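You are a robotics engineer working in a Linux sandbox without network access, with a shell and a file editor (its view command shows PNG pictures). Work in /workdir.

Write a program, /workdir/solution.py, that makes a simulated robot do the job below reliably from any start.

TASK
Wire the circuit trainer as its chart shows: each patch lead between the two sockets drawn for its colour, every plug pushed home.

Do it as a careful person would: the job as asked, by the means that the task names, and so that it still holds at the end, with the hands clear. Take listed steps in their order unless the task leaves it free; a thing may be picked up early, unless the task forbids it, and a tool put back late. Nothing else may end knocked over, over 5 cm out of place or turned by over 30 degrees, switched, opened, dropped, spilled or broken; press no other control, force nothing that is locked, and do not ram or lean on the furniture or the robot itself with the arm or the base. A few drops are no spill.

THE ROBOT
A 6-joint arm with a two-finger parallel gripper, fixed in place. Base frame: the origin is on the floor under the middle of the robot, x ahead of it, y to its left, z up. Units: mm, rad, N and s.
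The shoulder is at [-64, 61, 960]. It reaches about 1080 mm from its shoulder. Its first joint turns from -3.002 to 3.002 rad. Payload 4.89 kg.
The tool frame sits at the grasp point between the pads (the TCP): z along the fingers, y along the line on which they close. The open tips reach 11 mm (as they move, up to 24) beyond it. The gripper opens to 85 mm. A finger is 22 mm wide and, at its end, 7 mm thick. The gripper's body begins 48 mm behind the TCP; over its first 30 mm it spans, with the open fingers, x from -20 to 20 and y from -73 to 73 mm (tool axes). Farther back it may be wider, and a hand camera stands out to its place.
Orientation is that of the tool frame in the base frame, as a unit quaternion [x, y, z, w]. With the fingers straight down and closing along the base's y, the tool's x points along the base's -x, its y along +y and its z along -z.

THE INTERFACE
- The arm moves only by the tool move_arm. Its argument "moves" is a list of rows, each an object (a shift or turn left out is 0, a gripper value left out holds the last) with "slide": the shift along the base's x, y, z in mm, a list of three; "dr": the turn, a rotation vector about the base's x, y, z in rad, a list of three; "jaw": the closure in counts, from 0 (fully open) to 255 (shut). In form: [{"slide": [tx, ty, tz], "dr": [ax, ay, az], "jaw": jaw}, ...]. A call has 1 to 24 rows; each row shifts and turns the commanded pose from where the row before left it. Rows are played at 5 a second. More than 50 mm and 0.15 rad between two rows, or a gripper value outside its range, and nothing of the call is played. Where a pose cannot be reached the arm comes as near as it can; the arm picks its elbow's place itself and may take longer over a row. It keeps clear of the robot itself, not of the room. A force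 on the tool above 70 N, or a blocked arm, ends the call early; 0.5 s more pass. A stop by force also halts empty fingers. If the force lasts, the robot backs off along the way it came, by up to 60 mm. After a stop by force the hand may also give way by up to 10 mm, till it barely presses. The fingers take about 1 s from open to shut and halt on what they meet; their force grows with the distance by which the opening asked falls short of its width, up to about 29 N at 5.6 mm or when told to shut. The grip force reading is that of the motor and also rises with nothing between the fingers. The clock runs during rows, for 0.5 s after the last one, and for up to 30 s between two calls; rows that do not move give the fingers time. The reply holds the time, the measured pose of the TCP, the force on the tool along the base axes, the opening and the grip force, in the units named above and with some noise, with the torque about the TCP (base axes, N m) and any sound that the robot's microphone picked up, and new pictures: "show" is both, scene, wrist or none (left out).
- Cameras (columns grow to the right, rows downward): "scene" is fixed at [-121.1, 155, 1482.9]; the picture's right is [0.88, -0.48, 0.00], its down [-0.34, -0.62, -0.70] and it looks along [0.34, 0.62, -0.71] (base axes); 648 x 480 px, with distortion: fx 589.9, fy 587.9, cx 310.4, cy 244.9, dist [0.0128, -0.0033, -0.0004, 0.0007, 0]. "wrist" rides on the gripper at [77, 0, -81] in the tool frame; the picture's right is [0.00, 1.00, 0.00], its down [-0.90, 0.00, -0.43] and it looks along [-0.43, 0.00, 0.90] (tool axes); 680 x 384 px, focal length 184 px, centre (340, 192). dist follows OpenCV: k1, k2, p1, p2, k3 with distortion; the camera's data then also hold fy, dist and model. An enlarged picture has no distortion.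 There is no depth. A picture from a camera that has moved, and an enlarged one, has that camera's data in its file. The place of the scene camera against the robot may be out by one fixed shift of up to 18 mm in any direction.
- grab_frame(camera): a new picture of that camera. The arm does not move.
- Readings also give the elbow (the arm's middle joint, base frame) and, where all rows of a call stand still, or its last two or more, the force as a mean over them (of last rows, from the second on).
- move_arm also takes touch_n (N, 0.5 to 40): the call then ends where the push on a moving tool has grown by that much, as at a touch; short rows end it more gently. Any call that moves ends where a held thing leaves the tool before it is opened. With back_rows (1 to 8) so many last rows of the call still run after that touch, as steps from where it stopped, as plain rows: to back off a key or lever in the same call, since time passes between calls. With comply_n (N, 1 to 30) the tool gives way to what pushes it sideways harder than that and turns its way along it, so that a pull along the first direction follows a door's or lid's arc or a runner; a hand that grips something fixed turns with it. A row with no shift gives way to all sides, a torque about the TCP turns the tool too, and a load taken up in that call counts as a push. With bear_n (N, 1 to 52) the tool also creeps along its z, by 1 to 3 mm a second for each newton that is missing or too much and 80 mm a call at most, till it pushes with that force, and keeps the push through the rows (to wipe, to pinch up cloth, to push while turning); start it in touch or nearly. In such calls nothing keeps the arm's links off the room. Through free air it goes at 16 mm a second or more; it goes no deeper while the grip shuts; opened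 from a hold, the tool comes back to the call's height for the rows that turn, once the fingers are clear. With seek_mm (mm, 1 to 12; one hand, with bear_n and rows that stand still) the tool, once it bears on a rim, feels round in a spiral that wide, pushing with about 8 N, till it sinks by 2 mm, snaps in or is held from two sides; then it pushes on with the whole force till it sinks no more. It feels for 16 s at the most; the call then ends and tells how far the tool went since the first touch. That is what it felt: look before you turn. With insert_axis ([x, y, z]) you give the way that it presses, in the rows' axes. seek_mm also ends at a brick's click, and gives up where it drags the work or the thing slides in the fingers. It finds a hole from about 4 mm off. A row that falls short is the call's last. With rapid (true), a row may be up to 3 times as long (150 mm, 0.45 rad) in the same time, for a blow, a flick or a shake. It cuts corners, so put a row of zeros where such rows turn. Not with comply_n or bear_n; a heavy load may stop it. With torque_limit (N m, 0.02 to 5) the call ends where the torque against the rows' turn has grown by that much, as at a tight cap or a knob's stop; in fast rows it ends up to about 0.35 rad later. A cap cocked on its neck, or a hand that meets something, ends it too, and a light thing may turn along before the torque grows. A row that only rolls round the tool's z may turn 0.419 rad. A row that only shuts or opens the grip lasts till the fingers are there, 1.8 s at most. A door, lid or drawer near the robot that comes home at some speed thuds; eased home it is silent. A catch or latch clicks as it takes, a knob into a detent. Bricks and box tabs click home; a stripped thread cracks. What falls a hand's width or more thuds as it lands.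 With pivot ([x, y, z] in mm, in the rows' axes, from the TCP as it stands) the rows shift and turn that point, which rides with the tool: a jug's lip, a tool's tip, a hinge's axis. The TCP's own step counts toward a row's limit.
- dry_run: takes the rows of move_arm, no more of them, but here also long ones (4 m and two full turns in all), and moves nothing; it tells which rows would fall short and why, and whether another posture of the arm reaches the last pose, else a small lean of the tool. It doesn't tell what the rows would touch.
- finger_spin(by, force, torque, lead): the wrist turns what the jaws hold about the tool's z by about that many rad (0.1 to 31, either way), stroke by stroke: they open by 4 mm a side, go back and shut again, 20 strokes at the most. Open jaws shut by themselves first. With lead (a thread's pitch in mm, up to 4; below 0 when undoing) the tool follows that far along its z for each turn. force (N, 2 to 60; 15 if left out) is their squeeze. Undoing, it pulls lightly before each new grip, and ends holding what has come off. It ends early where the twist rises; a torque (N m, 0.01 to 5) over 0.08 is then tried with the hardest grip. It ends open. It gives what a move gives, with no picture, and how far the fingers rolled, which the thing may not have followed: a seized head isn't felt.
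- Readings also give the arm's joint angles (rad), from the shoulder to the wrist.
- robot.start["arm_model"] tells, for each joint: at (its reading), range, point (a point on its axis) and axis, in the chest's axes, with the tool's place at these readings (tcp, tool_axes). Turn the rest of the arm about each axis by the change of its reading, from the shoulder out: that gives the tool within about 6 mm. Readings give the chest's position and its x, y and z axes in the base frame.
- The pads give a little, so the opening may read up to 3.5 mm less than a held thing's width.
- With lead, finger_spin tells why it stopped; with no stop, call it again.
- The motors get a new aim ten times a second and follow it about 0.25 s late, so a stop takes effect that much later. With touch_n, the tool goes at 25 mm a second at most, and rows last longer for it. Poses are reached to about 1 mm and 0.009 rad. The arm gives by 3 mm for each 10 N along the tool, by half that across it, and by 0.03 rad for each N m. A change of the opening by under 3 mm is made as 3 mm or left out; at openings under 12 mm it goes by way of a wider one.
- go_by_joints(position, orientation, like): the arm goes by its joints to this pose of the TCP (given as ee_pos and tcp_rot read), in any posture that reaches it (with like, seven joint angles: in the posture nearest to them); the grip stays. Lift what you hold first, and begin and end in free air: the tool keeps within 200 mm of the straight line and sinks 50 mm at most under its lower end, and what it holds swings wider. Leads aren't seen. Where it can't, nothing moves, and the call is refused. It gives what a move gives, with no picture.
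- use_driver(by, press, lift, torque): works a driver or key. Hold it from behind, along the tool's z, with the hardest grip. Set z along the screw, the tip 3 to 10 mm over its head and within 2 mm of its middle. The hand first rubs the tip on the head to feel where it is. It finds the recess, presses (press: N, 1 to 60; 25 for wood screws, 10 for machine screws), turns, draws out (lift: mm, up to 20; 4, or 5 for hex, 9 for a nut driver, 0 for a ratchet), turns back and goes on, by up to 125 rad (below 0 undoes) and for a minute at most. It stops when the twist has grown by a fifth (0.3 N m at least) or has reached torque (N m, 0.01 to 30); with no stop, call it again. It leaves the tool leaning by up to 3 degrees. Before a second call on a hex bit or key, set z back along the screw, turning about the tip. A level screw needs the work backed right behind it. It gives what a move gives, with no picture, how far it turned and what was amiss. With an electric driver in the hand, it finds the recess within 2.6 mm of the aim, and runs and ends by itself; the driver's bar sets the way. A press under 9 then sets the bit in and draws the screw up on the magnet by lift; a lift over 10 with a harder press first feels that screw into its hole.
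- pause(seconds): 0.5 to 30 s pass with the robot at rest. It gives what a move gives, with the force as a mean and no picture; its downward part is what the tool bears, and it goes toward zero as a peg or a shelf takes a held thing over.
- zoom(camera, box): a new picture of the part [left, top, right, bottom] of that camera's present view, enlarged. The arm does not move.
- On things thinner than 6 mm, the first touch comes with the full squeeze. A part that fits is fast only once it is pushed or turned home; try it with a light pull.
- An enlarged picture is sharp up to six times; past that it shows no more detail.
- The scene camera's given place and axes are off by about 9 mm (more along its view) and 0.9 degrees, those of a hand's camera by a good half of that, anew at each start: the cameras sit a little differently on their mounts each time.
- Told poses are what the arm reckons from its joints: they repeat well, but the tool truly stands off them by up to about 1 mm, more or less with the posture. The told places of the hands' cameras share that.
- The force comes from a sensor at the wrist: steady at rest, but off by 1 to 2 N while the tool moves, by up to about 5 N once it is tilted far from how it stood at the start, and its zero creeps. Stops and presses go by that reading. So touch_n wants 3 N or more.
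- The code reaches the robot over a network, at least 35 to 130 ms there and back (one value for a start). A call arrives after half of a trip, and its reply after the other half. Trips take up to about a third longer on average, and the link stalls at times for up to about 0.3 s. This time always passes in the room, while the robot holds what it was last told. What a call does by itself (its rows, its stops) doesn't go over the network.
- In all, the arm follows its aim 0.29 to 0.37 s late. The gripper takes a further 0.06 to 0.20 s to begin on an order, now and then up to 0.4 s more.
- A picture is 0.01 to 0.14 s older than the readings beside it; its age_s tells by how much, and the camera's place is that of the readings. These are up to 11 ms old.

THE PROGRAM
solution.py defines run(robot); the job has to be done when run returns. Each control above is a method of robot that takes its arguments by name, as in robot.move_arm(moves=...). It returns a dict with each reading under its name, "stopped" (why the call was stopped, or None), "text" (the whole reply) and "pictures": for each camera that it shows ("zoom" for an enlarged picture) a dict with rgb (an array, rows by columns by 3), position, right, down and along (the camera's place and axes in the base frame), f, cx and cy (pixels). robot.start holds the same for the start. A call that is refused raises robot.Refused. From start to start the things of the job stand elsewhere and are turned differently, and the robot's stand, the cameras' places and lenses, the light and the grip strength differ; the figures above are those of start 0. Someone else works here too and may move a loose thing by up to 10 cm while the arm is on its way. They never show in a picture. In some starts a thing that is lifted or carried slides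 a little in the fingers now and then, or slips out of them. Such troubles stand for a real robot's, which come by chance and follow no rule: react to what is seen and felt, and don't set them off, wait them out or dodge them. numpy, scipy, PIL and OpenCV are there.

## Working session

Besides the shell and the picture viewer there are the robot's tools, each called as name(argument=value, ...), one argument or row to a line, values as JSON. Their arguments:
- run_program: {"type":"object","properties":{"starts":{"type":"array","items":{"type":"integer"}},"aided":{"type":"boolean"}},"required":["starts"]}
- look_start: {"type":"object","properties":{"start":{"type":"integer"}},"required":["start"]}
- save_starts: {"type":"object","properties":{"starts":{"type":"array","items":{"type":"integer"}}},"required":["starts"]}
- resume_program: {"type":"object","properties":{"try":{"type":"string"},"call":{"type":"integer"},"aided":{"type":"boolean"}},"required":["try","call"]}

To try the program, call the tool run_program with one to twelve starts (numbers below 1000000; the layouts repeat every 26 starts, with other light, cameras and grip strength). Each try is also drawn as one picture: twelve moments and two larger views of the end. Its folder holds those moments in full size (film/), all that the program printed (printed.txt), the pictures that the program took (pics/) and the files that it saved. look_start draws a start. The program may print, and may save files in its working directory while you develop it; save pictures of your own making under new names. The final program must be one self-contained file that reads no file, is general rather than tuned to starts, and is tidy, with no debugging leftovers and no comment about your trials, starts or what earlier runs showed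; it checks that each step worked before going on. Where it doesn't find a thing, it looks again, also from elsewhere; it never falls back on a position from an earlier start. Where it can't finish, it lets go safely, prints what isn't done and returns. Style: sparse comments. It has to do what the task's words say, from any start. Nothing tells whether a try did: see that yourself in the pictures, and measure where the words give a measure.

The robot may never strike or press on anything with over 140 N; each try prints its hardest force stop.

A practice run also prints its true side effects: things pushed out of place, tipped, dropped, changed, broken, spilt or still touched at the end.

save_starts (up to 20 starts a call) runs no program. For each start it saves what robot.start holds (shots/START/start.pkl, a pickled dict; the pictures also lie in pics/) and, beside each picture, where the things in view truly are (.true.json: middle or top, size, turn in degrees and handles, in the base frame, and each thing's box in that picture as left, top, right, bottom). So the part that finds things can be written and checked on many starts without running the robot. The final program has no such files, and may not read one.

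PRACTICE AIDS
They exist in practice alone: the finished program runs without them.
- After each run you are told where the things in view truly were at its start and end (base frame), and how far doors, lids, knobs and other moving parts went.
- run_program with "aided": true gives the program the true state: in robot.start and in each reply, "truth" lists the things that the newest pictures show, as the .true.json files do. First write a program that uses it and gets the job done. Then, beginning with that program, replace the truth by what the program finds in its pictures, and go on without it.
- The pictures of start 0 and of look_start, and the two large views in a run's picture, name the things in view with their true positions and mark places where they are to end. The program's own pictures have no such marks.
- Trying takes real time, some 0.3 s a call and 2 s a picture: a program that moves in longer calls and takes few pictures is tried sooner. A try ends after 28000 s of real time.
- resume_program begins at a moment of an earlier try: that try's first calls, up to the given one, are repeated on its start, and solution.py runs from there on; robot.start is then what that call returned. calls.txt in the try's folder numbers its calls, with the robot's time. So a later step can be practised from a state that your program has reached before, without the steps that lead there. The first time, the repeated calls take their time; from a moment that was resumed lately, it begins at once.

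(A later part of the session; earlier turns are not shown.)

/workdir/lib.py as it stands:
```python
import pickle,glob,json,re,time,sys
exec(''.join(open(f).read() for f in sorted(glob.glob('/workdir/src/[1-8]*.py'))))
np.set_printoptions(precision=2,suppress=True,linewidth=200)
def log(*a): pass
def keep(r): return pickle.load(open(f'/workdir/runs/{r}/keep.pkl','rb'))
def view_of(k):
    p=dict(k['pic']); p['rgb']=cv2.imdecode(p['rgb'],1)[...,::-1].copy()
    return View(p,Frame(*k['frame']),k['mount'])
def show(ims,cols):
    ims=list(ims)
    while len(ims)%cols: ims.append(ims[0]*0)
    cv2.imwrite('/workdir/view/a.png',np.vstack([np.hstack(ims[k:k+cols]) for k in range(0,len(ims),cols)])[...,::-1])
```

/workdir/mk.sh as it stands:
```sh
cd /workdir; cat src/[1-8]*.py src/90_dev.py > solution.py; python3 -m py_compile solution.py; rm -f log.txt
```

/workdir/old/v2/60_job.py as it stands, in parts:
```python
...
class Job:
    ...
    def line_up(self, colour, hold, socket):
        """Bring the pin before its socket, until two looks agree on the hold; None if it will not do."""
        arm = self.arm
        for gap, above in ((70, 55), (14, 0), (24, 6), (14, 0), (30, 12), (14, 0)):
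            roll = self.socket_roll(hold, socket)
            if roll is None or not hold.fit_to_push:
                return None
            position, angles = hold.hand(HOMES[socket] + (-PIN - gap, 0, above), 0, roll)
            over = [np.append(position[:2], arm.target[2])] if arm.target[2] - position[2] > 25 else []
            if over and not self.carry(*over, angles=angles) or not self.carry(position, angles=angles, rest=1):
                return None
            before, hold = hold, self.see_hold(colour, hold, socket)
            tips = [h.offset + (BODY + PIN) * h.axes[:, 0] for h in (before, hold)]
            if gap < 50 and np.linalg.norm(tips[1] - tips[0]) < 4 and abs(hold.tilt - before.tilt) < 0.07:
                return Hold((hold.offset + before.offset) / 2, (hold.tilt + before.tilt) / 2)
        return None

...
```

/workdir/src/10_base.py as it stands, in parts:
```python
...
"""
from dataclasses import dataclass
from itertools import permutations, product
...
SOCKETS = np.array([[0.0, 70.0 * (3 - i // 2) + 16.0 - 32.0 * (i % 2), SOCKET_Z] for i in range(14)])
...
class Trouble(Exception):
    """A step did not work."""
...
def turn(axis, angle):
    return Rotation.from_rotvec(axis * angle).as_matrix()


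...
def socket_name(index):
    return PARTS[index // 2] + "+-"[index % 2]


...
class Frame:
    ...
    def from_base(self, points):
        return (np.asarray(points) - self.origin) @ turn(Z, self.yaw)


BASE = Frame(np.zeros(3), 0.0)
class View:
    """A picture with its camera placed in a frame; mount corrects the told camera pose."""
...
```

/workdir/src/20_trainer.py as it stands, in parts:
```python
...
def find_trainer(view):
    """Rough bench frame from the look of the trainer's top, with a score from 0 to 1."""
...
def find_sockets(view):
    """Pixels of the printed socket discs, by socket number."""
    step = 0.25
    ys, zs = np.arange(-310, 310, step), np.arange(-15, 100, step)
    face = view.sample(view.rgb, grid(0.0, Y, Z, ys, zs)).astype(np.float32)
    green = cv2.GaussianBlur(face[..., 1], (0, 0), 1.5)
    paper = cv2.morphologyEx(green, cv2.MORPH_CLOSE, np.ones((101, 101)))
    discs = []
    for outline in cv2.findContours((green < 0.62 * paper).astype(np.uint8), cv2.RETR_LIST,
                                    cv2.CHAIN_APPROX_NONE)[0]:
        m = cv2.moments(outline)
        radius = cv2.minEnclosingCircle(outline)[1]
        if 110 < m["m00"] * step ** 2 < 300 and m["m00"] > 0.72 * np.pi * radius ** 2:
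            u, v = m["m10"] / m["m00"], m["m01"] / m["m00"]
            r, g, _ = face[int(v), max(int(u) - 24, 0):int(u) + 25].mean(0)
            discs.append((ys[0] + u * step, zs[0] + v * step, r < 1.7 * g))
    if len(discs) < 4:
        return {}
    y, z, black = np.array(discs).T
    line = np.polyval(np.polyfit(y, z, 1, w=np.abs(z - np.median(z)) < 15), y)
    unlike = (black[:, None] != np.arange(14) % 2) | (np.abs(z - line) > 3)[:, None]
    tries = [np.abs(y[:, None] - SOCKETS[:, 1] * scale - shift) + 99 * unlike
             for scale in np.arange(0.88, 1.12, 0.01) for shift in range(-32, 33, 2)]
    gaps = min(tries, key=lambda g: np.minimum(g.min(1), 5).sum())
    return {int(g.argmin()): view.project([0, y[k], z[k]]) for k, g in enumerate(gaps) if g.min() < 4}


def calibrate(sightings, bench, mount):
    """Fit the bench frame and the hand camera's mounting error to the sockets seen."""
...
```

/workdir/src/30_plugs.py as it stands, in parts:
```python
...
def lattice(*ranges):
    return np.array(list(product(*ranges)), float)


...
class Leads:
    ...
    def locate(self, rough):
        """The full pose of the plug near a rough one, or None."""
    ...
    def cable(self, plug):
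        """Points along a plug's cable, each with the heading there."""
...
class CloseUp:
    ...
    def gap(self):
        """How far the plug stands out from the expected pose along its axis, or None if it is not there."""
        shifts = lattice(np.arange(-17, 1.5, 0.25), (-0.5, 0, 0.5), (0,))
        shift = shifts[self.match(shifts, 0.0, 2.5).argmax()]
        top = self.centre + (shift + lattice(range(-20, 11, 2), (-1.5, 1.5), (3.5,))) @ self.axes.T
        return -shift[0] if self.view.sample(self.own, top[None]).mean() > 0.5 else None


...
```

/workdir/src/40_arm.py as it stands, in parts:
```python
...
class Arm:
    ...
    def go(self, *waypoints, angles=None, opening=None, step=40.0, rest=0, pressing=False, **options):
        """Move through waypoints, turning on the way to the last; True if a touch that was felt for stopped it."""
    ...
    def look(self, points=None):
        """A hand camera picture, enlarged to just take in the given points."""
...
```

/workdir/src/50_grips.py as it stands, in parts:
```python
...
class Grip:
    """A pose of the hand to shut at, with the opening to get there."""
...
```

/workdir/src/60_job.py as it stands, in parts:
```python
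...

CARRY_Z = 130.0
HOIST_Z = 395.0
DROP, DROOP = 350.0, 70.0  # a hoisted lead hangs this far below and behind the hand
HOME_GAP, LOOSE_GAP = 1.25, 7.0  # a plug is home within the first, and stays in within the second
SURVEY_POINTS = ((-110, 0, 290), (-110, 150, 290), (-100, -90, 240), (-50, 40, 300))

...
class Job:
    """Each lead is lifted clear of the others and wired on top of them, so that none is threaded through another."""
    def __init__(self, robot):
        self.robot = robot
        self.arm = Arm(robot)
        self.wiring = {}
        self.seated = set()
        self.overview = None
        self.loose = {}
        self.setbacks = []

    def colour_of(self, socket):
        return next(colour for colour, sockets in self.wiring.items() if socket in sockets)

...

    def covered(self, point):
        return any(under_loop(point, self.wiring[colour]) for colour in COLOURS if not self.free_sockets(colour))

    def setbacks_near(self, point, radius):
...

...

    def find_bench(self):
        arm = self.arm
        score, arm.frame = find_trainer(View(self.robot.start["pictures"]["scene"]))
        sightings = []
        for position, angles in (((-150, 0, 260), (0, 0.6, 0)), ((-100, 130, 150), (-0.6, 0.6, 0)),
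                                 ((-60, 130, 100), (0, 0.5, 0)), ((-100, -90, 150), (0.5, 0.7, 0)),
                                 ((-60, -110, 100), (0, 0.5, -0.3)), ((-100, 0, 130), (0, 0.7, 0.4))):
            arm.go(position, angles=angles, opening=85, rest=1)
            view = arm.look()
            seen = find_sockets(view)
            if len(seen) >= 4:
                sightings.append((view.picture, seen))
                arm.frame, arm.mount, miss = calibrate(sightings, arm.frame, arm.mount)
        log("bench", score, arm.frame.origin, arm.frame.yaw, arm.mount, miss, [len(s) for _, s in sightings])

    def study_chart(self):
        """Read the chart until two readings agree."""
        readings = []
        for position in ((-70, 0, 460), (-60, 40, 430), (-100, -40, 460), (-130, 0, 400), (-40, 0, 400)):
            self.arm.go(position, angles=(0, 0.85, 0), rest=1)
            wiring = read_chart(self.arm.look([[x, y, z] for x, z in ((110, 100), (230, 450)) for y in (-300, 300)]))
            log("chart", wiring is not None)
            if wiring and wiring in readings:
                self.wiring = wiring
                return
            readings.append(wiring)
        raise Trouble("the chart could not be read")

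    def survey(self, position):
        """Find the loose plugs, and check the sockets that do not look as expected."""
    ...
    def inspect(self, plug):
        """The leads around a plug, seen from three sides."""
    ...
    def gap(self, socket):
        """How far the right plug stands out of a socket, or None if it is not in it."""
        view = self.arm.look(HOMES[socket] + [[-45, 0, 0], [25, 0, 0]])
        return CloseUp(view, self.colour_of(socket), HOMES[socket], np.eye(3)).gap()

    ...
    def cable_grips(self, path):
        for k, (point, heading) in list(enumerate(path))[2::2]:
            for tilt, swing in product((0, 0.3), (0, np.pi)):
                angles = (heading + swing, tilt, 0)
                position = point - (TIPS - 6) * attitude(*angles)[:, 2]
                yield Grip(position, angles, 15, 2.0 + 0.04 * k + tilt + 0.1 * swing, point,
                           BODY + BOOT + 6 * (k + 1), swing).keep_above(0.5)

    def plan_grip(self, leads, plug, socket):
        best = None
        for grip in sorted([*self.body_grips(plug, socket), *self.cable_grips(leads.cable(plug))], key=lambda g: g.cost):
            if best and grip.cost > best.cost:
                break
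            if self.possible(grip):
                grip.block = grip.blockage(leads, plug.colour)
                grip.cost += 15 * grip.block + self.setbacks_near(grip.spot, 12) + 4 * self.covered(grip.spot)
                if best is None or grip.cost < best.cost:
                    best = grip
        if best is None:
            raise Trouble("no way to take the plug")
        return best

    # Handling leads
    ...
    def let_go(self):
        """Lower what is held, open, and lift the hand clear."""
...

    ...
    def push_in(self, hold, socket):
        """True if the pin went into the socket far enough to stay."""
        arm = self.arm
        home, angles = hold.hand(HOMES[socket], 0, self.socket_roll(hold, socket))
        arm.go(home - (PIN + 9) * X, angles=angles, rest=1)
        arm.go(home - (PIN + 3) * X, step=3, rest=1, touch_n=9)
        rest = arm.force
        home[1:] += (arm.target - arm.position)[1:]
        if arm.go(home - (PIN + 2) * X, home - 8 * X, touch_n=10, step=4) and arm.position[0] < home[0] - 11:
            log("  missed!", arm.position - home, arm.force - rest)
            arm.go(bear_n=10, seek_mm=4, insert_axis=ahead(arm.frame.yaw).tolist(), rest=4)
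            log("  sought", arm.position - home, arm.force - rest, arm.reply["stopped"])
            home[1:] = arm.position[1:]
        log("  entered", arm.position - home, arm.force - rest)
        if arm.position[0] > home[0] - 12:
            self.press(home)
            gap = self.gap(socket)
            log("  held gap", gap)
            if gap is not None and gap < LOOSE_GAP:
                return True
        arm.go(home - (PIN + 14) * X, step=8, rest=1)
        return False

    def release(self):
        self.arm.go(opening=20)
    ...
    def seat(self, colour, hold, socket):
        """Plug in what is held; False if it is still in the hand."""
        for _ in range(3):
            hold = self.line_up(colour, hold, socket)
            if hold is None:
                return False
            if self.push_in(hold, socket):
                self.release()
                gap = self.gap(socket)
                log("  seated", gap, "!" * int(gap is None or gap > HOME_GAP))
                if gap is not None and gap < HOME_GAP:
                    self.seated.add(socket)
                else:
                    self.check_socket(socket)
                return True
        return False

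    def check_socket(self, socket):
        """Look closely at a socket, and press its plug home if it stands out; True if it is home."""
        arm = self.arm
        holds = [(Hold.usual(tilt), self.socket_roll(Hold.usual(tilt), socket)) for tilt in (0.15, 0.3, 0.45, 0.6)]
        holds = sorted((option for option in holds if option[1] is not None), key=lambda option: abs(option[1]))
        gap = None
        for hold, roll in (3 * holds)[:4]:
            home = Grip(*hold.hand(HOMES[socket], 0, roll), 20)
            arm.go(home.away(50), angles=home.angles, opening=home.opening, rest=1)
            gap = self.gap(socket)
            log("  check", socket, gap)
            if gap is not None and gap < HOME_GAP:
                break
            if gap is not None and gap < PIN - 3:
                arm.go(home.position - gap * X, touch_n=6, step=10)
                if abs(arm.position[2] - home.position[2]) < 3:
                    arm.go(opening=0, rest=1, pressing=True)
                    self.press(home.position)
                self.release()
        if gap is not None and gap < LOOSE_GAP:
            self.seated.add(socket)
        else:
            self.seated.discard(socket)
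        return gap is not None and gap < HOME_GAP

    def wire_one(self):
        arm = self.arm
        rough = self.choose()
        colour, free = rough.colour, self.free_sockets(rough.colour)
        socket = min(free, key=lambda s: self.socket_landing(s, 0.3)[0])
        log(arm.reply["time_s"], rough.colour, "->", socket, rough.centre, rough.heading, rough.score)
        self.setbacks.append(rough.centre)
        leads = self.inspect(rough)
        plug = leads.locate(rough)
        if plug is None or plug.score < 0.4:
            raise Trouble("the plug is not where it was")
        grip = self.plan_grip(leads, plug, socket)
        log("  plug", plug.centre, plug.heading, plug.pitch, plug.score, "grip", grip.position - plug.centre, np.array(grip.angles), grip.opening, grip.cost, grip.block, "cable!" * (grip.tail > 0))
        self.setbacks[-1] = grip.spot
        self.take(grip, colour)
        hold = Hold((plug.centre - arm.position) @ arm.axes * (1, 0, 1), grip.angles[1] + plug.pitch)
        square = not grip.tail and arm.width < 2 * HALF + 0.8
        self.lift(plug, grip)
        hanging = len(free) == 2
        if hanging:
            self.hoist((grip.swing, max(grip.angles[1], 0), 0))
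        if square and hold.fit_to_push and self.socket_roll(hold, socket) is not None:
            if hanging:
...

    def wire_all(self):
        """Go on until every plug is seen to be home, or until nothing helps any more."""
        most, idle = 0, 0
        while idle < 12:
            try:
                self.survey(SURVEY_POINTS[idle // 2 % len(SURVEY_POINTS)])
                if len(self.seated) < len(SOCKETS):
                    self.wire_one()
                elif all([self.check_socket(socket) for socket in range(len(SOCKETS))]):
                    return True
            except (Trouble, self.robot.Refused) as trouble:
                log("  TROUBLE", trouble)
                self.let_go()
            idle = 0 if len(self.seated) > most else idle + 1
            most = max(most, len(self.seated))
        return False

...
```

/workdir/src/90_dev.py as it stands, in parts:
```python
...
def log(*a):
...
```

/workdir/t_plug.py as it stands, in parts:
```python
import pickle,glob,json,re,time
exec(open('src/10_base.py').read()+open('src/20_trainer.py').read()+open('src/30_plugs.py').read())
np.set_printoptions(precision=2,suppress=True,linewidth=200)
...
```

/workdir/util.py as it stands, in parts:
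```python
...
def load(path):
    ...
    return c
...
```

View /workdir/start0/pics/000_scene.png

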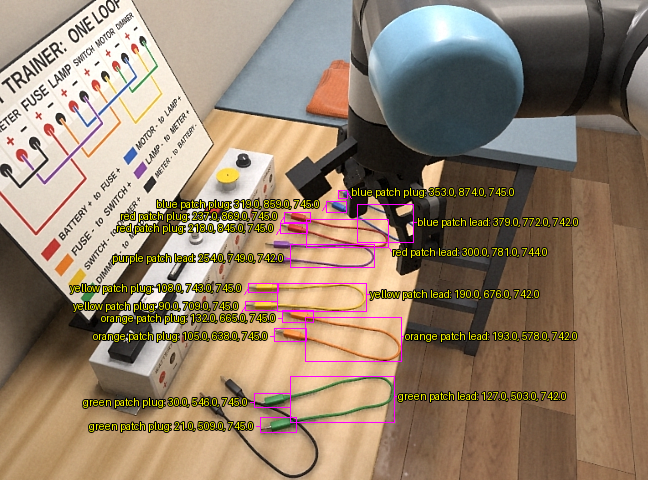

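save_starts(
  starts=[100,101,102,103,104,105,106,107,108,109,110,111,112,113,114,115,116,117,118,119],
)

```text
shots/100: start.pkl, pics/000_scene.true.json, pics/000_wrist.true.json
shots/101: start.pkl, pics/000_scene.true.json, pics/000_wrist.true.json
shots/102: start.pkl, pics/000_scene.true.json, pics/000_wrist.true.json
shots/103: start.pkl, pics/000_scene.true.json, pics/000_wrist.true.json
shots/104: start.pkl, pics/000_scene.true.json, pics/000_wrist.true.json
shots/105: start.pkl, pics/000_scene.true.json, pics/000_wrist.true.json
shots/106: start.pkl, pics/000_scene.true.json, pics/000_wrist.true.json
shots/107: start.pkl, pics/000_scene.true.json, pics/000_wrist.true.json
shots/108: start.pkl, pics/000_scene.true.json, pics/000_wrist.true.json
shots/109: start.pkl, pics/000_scene.true.json, pics/000_wrist.true.json
shots/110: start.pkl, pics/000_scene.true.json, pics/000_wrist.true.json
shots/111: start.pkl, pics/000_scene.true.json, pics/000_wrist.true.json
shots/112: start.pkl, pics/000_scene.true.json, pics/000_wrist.true.json
shots/113: start.pkl, pics/000_scene.true.json, pics/000_wrist.true.json
shots/114: start.pkl, pics/000_scene.true.json, pics/000_wrist.true.json
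shots/115: start.pkl, pics/000_scene.true.json, pics/000_wrist.true.json
shots/116: start.pkl, pics/000_scene.true.json, pics/000_wrist.true.json
shots/117: start.pkl, pics/000_scene.true.json, pics/000_wrist.true.json
shots/118: start.pkl, pics/000_scene.true.json, pics/000_wrist.true.json
shots/119: start.pkl, pics/000_scene.true.json, pics/000_wrist.true.json
```

save_starts(
  starts=[120,121,122,123,124,125,126,127,128,129,130,131,132,133,134,135,136,137,138,139],
)

```text
shots/120: start.pkl, pics/000_scene.true.json, pics/000_wrist.true.json
shots/121: start.pkl, pics/000_scene.true.json, pics/000_wrist.true.json
shots/122: start.pkl, pics/000_scene.true.json, pics/000_wrist.true.json
shots/123: start.pkl, pics/000_scene.true.json, pics/000_wrist.true.json
shots/124: start.pkl, pics/000_scene.true.json, pics/000_wrist.true.json
shots/125: start.pkl, pics/000_scene.true.json, pics/000_wrist.true.json
shots/126: start.pkl, pics/000_scene.true.json, pics/000_wrist.true.json
shots/127: start.pkl, pics/000_scene.true.json, pics/000_wrist.true.json
shots/128: start.pkl, pics/000_scene.true.json, pics/000_wrist.true.json
shots/129: start.pkl, pics/000_scene.true.json, pics/000_wrist.true.json
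shots/130: start.pkl, pics/000_scene.true.json, pics/000_wrist.true.json
shots/131: start.pkl, pics/000_scene.true.json, pics/000_wrist.true.json
shots/132: start.pkl, pics/000_scene.true.json, pics/000_wrist.true.json
shots/133: start.pkl, pics/000_scene.true.json, pics/000_wrist.true.json
shots/134: start.pkl, pics/000_scene.true.json, pics/000_wrist.true.json
shots/135: start.pkl, pics/000_scene.true.json, pics/000_wrist.true.json
shots/136: start.pkl, pics/000_scene.true.json, pics/000_wrist.true.json
shots/137: start.pkl, pics/000_scene.true.json, pics/000_wrist.true.json
shots/138: start.pkl, pics/000_scene.true.json, pics/000_wrist.true.json
shots/139: start.pkl, pics/000_scene.true.json, pics/000_wrist.true.json
```

```bash
cd /workdir && cat > t_find2.py <<'E'
from lib import *
L=[]
for i in range(100,140):
    d=pickle.load(open(f'shots/{i}/start.pkl','rb'))
    s,f=find_trainer(View(d['pictures']['scene']))
    s2,f2=find_trainer(View(d['pictures']['wrist']))
    tr=json.load(open(f'shots/{i}/pics/000_scene.true.json'))['things']
    P=f.from_base([q['centre'] for q in tr if 'plug' in q['name']])
    print(i,i%26,round(s,2),f.origin.round(),round(np.degrees(f.yaw)),'| wrist',round(s2,2),'robot',f.from_base([0,0,0])[:2].round(),'plugs x',P[:,0].min().round(),P[:,0].max().round(),'y',P[:,1].min().round(),P[:,1].max().round(), 'z',P[:,2].min().round())
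    L.append(cv2.resize(d['pictures']['scene']['rgb'],(216,160),interpolation=cv2.INTER_AREA))
show(L,8)
print([q['name'] for q in tr])
E
python3 t_find2.py
```

```text
100 22 0.98 [140. 797. 740.] 135 | wrist 0.82 robot [-463.  664.] plugs x -135.0 -61.0 y -286.0 309.0 z 5.0
101 23 0.96 [ 550. -497.  740.] -46 | wrist 0.82 robot [-739.  -49.] plugs x -136.0 5.0 y -253.0 301.0 z 5.0
102 24 0.99 [ 43. 766. 740.] 135 | wrist 0.56 robot [-510.  574.] plugs x -140.0 9.0 y -260.0 341.0 z 5.0
103 25 0.98 [644. 557. 740.] 92 | wrist 0.88 robot [-539.  659.] plugs x -136.0 -43.0 y -246.0 322.0 z 5.0
104 0 0.99 [ 55. 772. 740.] 134 | wrist 0.89 robot [-517.  575.] plugs x -166.0 -56.0 y -286.0 207.0 z 5.0
105 1 0.99 [ 56. 728. 740.] 135 | wrist 0.79 robot [-474.  556.] plugs x -77.0 -12.0 y -261.0 287.0 z 5.0
106 2 0.99 [569. 546. 740.] 89 | wrist 0.82 robot [-553.  562.] plugs x -57.0 -28.0 y -262.0 262.0 z 5.0
107 3 0.99 [ 57. 743. 740.] 134 | wrist 0.68 robot [-495.  557.] plugs x -154.0 -49.0 y -239.0 248.0 z 5.0
108 4 0.96 [101. 759. 740.] 135 | wrist 0.82 robot [-464.  610.] plugs x -167.0 -48.0 y -263.0 243.0 z 5.0
109 5 0.99 [569. 522. 740.] 89 | wrist 0.92 robot [-529.  563.] plugs x -158.0 -70.0 y -276.0 268.0 z 5.0
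110 6 0.98 [ 56. 789. 740.] 135 | wrist 0.55 robot [-517.  599.] plugs x -152.0 -59.0 y -293.0 279.0 z 5.0
111 7 0.98 [193. 768. 740.] 134 | wrist 0.82 robot [-419.  672.] plugs x -143.0 -41.0 y -251.0 328.0 z 5.0
112 8 0.98 [129. 769. 740.] 135 | wrist 0.9 robot [-451.  635.] plugs x -122.0 -40.0 y -298.0 229.0 z 5.0
113 9 0.99 [610. 582. 740.] 89 | wrist 0.84 robot [-589.  603.] plugs x -124.0 -38.0 y -203.0 275.0 z 5.0
114 10 0.99 [129. 740. 740.] 135 | wrist 0.88 robot [-430.  615.] plugs x -117.0 -0.0 y -243.0 314.0 z 5.0
115 11 1.0 [ 83. 775. 740.] 135 | wrist 0.82 robot [-488.  608.] plugs x -100.0 -63.0 y -254.0 266.0 z 5.0
116 12 0.97 [ 94. 761. 740.] 134 | wrist 0.85 robot [-482.  596.] plugs x -175.0 -59.0 y -255.0 274.0 z 5.0
117 13 0.98 [ 16. 771. 740.] 133 | wrist 0.48 robot [-555.  536.] plugs x -176.0 -68.0 y -251.0 245.0 z 5.0
118 14 0.99 [ 85. 803. 740.] 134 | wrist 0.39 robot [-519.  619.] plugs x -81.0 -35.0 y -245.0 328.0 z 5.0
119 15 0.97 [125. 741. 740.] 136 | wrist 0.0 robot [-422.  622.] plugs x -121.0 -24.0 y -239.0 258.0 z 5.0
120 16 0.97 [123. 764. 740.] 135 | wrist 0.47 robot [-451.  628.] plugs x -97.0 -38.0 y -257.0 301.0 z 5.0
121 17 0.98 [493. 550. 740.] 90 | wrist 0.32 robot [-546.  497.] plugs x -118.0 -32.0 y -319.0 235.0 z 5.0
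122 18 0.99 [ 52. 777. 740.] 135 | wrist 0.72 robot [-511.  587.] plugs x -116.0 -40.0 y -266.0 330.0 z 5.0
123 19 0.98 [ 82. 805. 740.] 135 | wrist 0.47 robot [-510.  628.] plugs x -116.0 -43.0 y -265.0 319.0 z 5.0
124 20 0.99 [ 92. 785. 740.] 135 | wrist 0.94 robot [-489.  621.] plugs x -120.0 -38.0 y -252.0 274.0 z 5.0
125 21 0.99 [531. 572. 740.] 88 | wrist 0.78 robot [-589.  512.] plugs x -129.0 -12.0 y -344.0 243.0 z 5.0
126 22 0.98 [183. 803. 740.] 135 | wrist 0.4 robot [-437.  698.] plugs x -108.0 -34.0 y -252.0 344.0 z 5.0
127 23 0.99 [ 563. -499.  740.] -45 | wrist 0.84 robot [-751.  -42.] plugs x -152.0 0.0 y -258.0 294.0 z 5.0
128 24 0.98 [ 48. 774. 740.] 136 | wrist 0.96 robot [-500.  592.] plugs x -145.0 14.0 y -251.0 349.0 z 5.0
129 25 0.99 [625. 561. 740.] 90 | wrist 0.72 robot [-556.  629.] plugs x -137.0 -49.0 y -268.0 301.0 z 5.0
130 0 0.99 [ 55. 781. 740.] 134 | wrist 0.39 robot [-524.  582.] plugs x -172.0 -63.0 y -279.0 214.0 z 5.0
131 1 0.98 [ 41. 761. 740.] 135 | wrist 0.32 robot [-507.  568.] plugs x -111.0 -45.0 y -249.0 300.0 z 5.0
132 2 0.98 [560. 575. 740.] 90 | wrist 0.7 robot [-571.  565.] plugs x -91.0 -54.0 y -269.0 255.0 z 5.0
133 3 0.99 [ 54. 742. 740.] 135 | wrist 0.46 robot [-486.  564.] plugs x -152.0 -49.0 y -239.0 248.0 z 5.0
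134 4 1.0 [126. 763. 740.] 134 | wrist 0.93 robot [-462.  621.] plugs x -148.0 -30.0 y -245.0 262.0 z 5.0
135 5 0.99 [563. 487. 740.] 90 | wrist 0.92 robot [-483.  567.] plugs x -118.0 -34.0 y -280.0 265.0 z 5.0
136 6 0.98 [ 63. 784. 740.] 135 | wrist 0.66 robot [-508.  600.] plugs x -143.0 -51.0 y -292.0 280.0 z 5.0
137 7 1.0 [180. 742. 740.] 135 | wrist 0.9 robot [-396.  652.] plugs x -137.0 -31.0 y -278.0 302.0 z 5.0
138 8 0.99 [161. 795. 740.] 136 | wrist 0.43 robot [-433.  686.] plugs x -113.0 -36.0 y -256.0 273.0 z 5.0
139 9 0.98 [637. 586. 740.] 90 | wrist 0.68 robot [-581.  641.] plugs x -130.0 -44.0 y -174.0 304.0 z 5.0
['red patch lead', 'red patch plug', 'red patch plug', 'orange patch lead', 'orange patch plug', 'orange patch plug', 'yellow patch lead', 'yellow patch plug', 'yellow patch plug', 'green patch lead', 'green patch plug', 'green patch plug', 'blue patch lead', 'blue patch plug', 'blue patch plug', 'purple patch lead']
```

View /workdir/view/a.png

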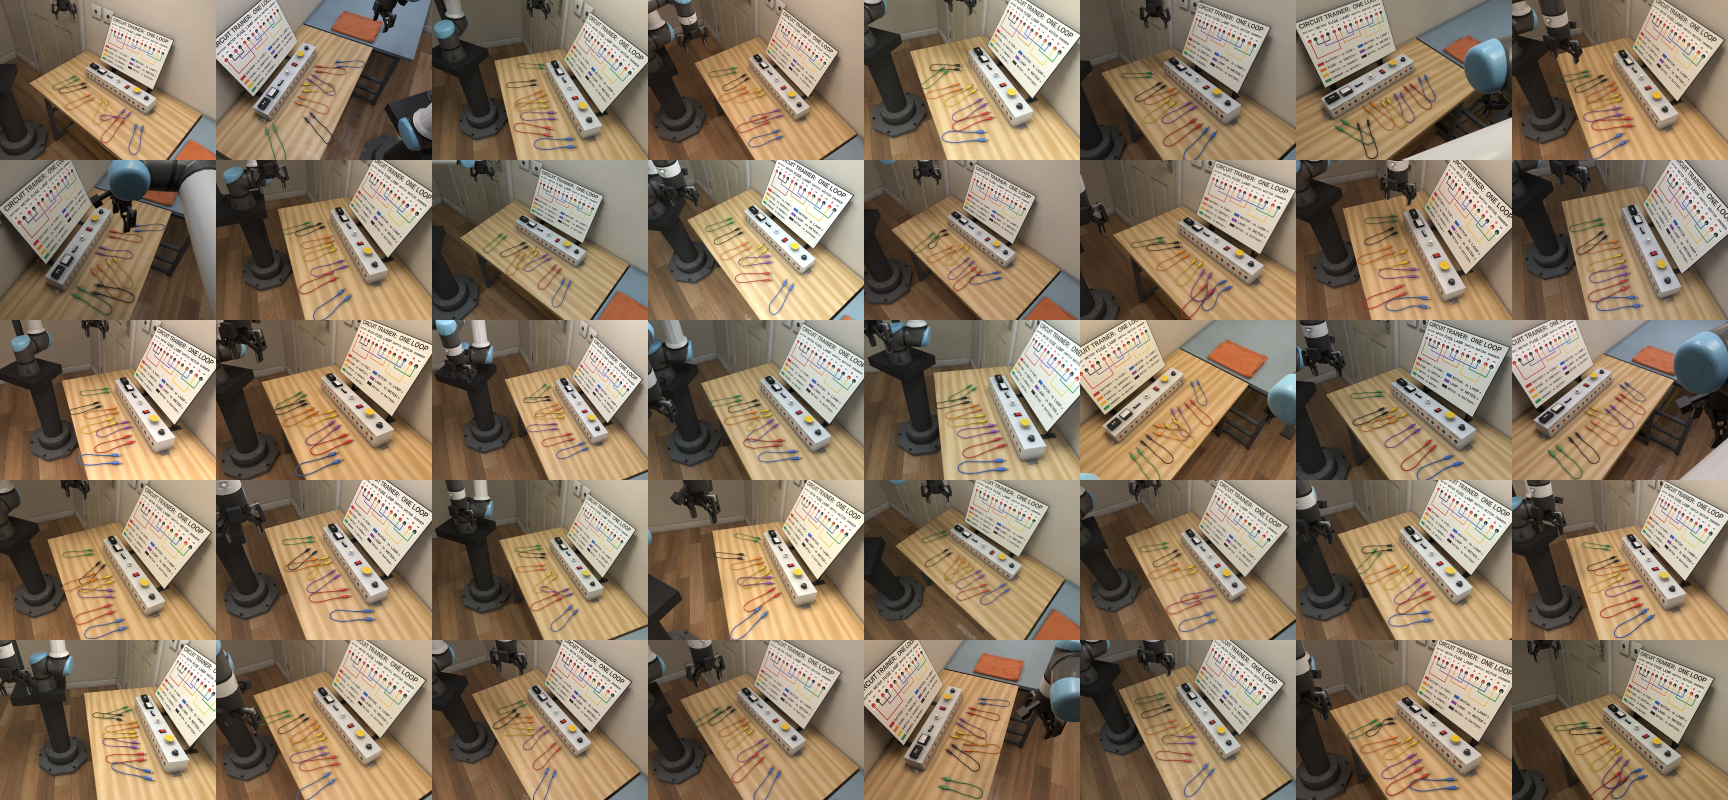

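```bash
cd /workdir && mkdir -p old/v3 && cp src/*.py old/v3/ && python3 - <<'E'
import re
p='src/60_job.py'; s=open(p).read()
a=s.index("    def find_bench(self):"); b=s.index("    def study_chart(self):")
s=s[:a]+'''    def spot_trainer(self):
        """Place the bench frame roughly, drawing the hand back for other views if need be."""
        arm = self.arm
        arm.frame = BASE
        drawn_back = np.array(self.robot.start["ee_pos"]) * (0.8, 0.8, 1) + 80 * Z
        heading = arm.angles[0]
        for swing in (None, 0.0, 0.4, -0.4):
            if swing is not None:
                arm.go(turn(Z, swing) @ drawn_back, angles=(heading + swing, 0.3, 0), rest=1)
            for camera in ("scene", "wrist"):
                score, frame = find_trainer(View(self.robot.grab_frame(camera=camera)["pictures"][camera]))
                log("trainer", camera, score)
                if score > 0.8:
                    arm.frame = frame
                    return
        raise Trouble("the trainer is not in sight")

    def measure_bench(self):
        """Fit the bench frame to the sockets; the hand stays high until it has seen them."""
        arm, sightings, miss = self.arm, [], np.inf
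        for (x, y, z), angles in SOCKET_VIEWS:
            arm.go((x, y, z if sightings else 260), angles=angles, opening=85, rest=1)
            view = arm.look()
            seen = find_sockets(view)
            if len(seen) >= 4:
                sightings.append((view.picture, seen))
                arm.frame, arm.mount, miss = calibrate(sightings, arm.frame, arm.mount)
        log("bench", arm.frame.origin, arm.frame.yaw, arm.mount, miss, [len(s) for _, s in sightings])
        if len(sightings) < 3 or miss > 0.4:
            raise Trouble("the sockets could not be located")

'''+s[b:]
s=s.replace('''SURVEY_POINTS = (''','''SOCKET_VIEWS = (((-150, 0, 260), (0, 0.6, 0)), ((-100, 130, 150), (-0.6, 0.6, 0)), ((-60, 130, 100), (0, 0.5, 0)),
                ((-100, -90, 150), (0.5, 0.7, 0)), ((-60, -110, 100), (0, 0.5, -0.3)), ((-100, 0, 130), (0, 0.7, 0.4)))
SURVEY_POINTS = (''')
# setbacks no longer count the attempt being planned
s=s.replace("grip.cost += 15 * grip.block + self.setbacks_near(grip.spot, 12) + 4 * self.covered(grip.spot)",
 "grip.cost += 15 * grip.block + self.setbacks_near(grip.spot, 12) + 4 * self.covered(grip.spot)")
s=s.replace('''        self.setbacks.append(rough.centre)
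        leads = self.inspect(rough)
        plug = leads.locate(rough)
        if plug is None or plug.score < 0.4:
            raise Trouble("the plug is not where it was")
        grip = self.plan_grip(leads, plug, socket)
''','''        try:
            plug, grip = self.plan_pick(rough, socket)
        except Trouble:
            self.setbacks.append(rough.centre)
            raise
''')
s=s.replace("        self.setbacks[-1] = grip.spot\n","        self.setbacks.append(grip.spot)\n")
s=s.replace('''    def plan_grip(self, leads, plug, socket):
        best = None
''','''    def plan_pick(self, rough, socket):
        """A plug's exact pose, and the best grip on it or on its cable."""
        leads = self.inspect(rough)
        plug = leads.locate(rough)
        if plug is None or plug.score < 0.4:
            raise Trouble("the plug is not where it was")
        best = None
''')
s=s.replace('''            raise Trouble("no way to take the plug")
        return best
''','''            raise Trouble("no way to take the plug")
        return plug, best
''')
s=s.replace("yield Grip(position, angles, 15, 2.0 + 0.04 * k","yield Grip(position, angles, 15, 1.5 + 0.04 * k")
a=s.index("    def wire_all(self):")
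s=s[:a]+'''    def attempt(self, *steps):
        """Do some steps; if one fails, say why and let go. True if all worked."""
        try:
            for step in steps:
                step()
            return True
        except (Trouble, self.robot.Refused) as trouble:
            log("  TROUBLE", trouble)
            self.trouble = trouble
        for _ in range(2):
            with suppress(Trouble, self.robot.Refused):
                self.let_go()
                break
        return False

    def advance(self):
        """Wire one more plug, or look at every socket when all seem to be in."""
        self.survey(SURVEY_POINTS[self.idle // 2 % len(SURVEY_POINTS)])
        if len(self.seated) < len(SOCKETS):
            self.wire_one()
        else:
            self.done = all([self.check_socket(socket) for socket in range(len(SOCKETS))])

    def withdraw(self):
        self.arm.go(SURVEY_POINTS[0], angles=(0, 0, 0), opening=85, rest=1)

    def run(self):
        if not any(self.attempt(self.spot_trainer, self.measure_bench, self.study_chart) for _ in range(3)):
            print(f"Nothing is wired: {self.trouble}.")
            return
        most = 0
        while not self.done and self.idle < PATIENCE:
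            self.attempt(self.advance)
            self.idle = 0 if len(self.seated) > most else self.idle + 1
            most = max(most, len(self.seated))
        self.attempt(self.withdraw)
        self.arm.look(lattice((-250, 20), (-280, 280), (0,)))  # DEV
        for socket in range(len(SOCKETS)):
            if socket not in self.home:
                print(f"Not done: the {self.colour_of(socket)} plug is not home in {socket_name(socket)}.")
        if self.done:
            print("All leads are wired as the chart shows, and every plug is home.")


def run(robot):
    Job(robot).run()
'''
s=s.replace('''        self.seated = set()
        self.overview''','''        self.seated = set()  # sockets that hold their plug
        self.home = set()  # those in which it was last seen fully in
        self.idle = 0  # rounds since the last progress
        self.done = False
        self.trouble = None
        self.overview''')
s=s.replace('''                if gap is not None and gap < HOME_GAP:
                    self.seated.add(socket)
                else:
                    self.check_socket(socket)
''','''                if not self.note(socket, gap):
                    self.check_socket(socket)
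''')
s=s.replace('''        if gap is not None and gap < LOOSE_GAP:
            self.seated.add(socket)
        else:
            self.seated.discard(socket)
        return gap is not None and gap < HOME_GAP
''','''        return self.note(socket, gap)
''')
s=s.replace('''    def covered(self, point):''','''    def note(self, socket, gap):
        """Keep what was seen at a socket; True if its plug is home."""
        for sockets, limit in ((self.seated, LOOSE_GAP), (self.home, HOME_GAP)):
            sockets.discard(socket)
            if gap < limit:
                sockets.add(socket)
        return socket in self.home

    def covered(self, point):''')
s=s.replace("if gap is not None and gap <","if gap <").replace("gap is None or gap > HOME_GAP","gap > HOME_GAP").replace("        gap = None\n","        gap = np.inf\n")
s=s.replace("or None if it is not in it.","infinity if it is not in it.")
s=s.replace("CARRY_Z = 130.0\n","PATIENCE = 12  # rounds without progress\nCARRY_Z = 130.0\n")
open(p,'w').write(s)
p='src/30_plugs.py'; s=open(p).read()
s=s.replace("or None if it is not there.","infinity if it is not there.").replace("> 0.5 else None","> 0.5 else np.inf")
open(p,'w').write(s)
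p='src/10_base.py'; s=open(p).read()
s=s.replace("from dataclasses","from contextlib import suppress\nfrom dataclasses")
open(p,'w').write(s)
p='src/20_trainer.py'; s=open(p).read()
s=s.replace("np.abs(z - np.median(z)) < 15","np.abs(z - np.sort(z)[len(z) // 2]) < 15")
open(p,'w').write(s)
E
grep -n "None" src/60_job.py
```

```text
32:        self.trouble = None
33:        self.overview = None
65:        for swing in (None, 0.0, 0.4, -0.4):
66:            if swing is not None:
96:            log("chart", wiring is not None)
108:        shares = [view.sample(lead_maps(view.rgb)[..., k].copy(), HOMES[:, None] + lattice(range(-16, 1, 4), (0,), (3,))).mean(1)
184:        best = (np.inf, None)
199:        """The least roll at which the arm reaches a socket, or None."""
204:        return None
218:            cost += 1.5 * (not hold.fit_to_push or self.socket_roll(hold, socket) is None) + 0.3 * (hold.tilt < 0.1)
237:        if plug is None or plug.score < 0.4:
239:        best = None
246:                if best is None or grip.cost < best.cost:
248:        if best is None:
259:        own = view.sample(lead_maps(view.rgb)[..., COLOURS.index(colour)].copy(), near[None]).mean()
311:        if over is not None:
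350:        """Bring the pin before its socket and see how the plug sits in the hand; None if that will not do."""
354:            if roll is None or not hold.fit_to_push:
356:                return None
361:                    return None
363:                    return None
369:                return None
372:                return hold if self.socket_roll(hold, socket) is not None else None
373:        return None
414:            if hold is None:
429:        holds = sorted((option for option in holds if option[1] is not None), key=lambda option: abs(option[1]))
466:        if square and hold.fit_to_push and self.socket_roll(hold, socket) is not None:
```

```bash
cd /workdir && sh mk.sh
```

```text
(no output)
```

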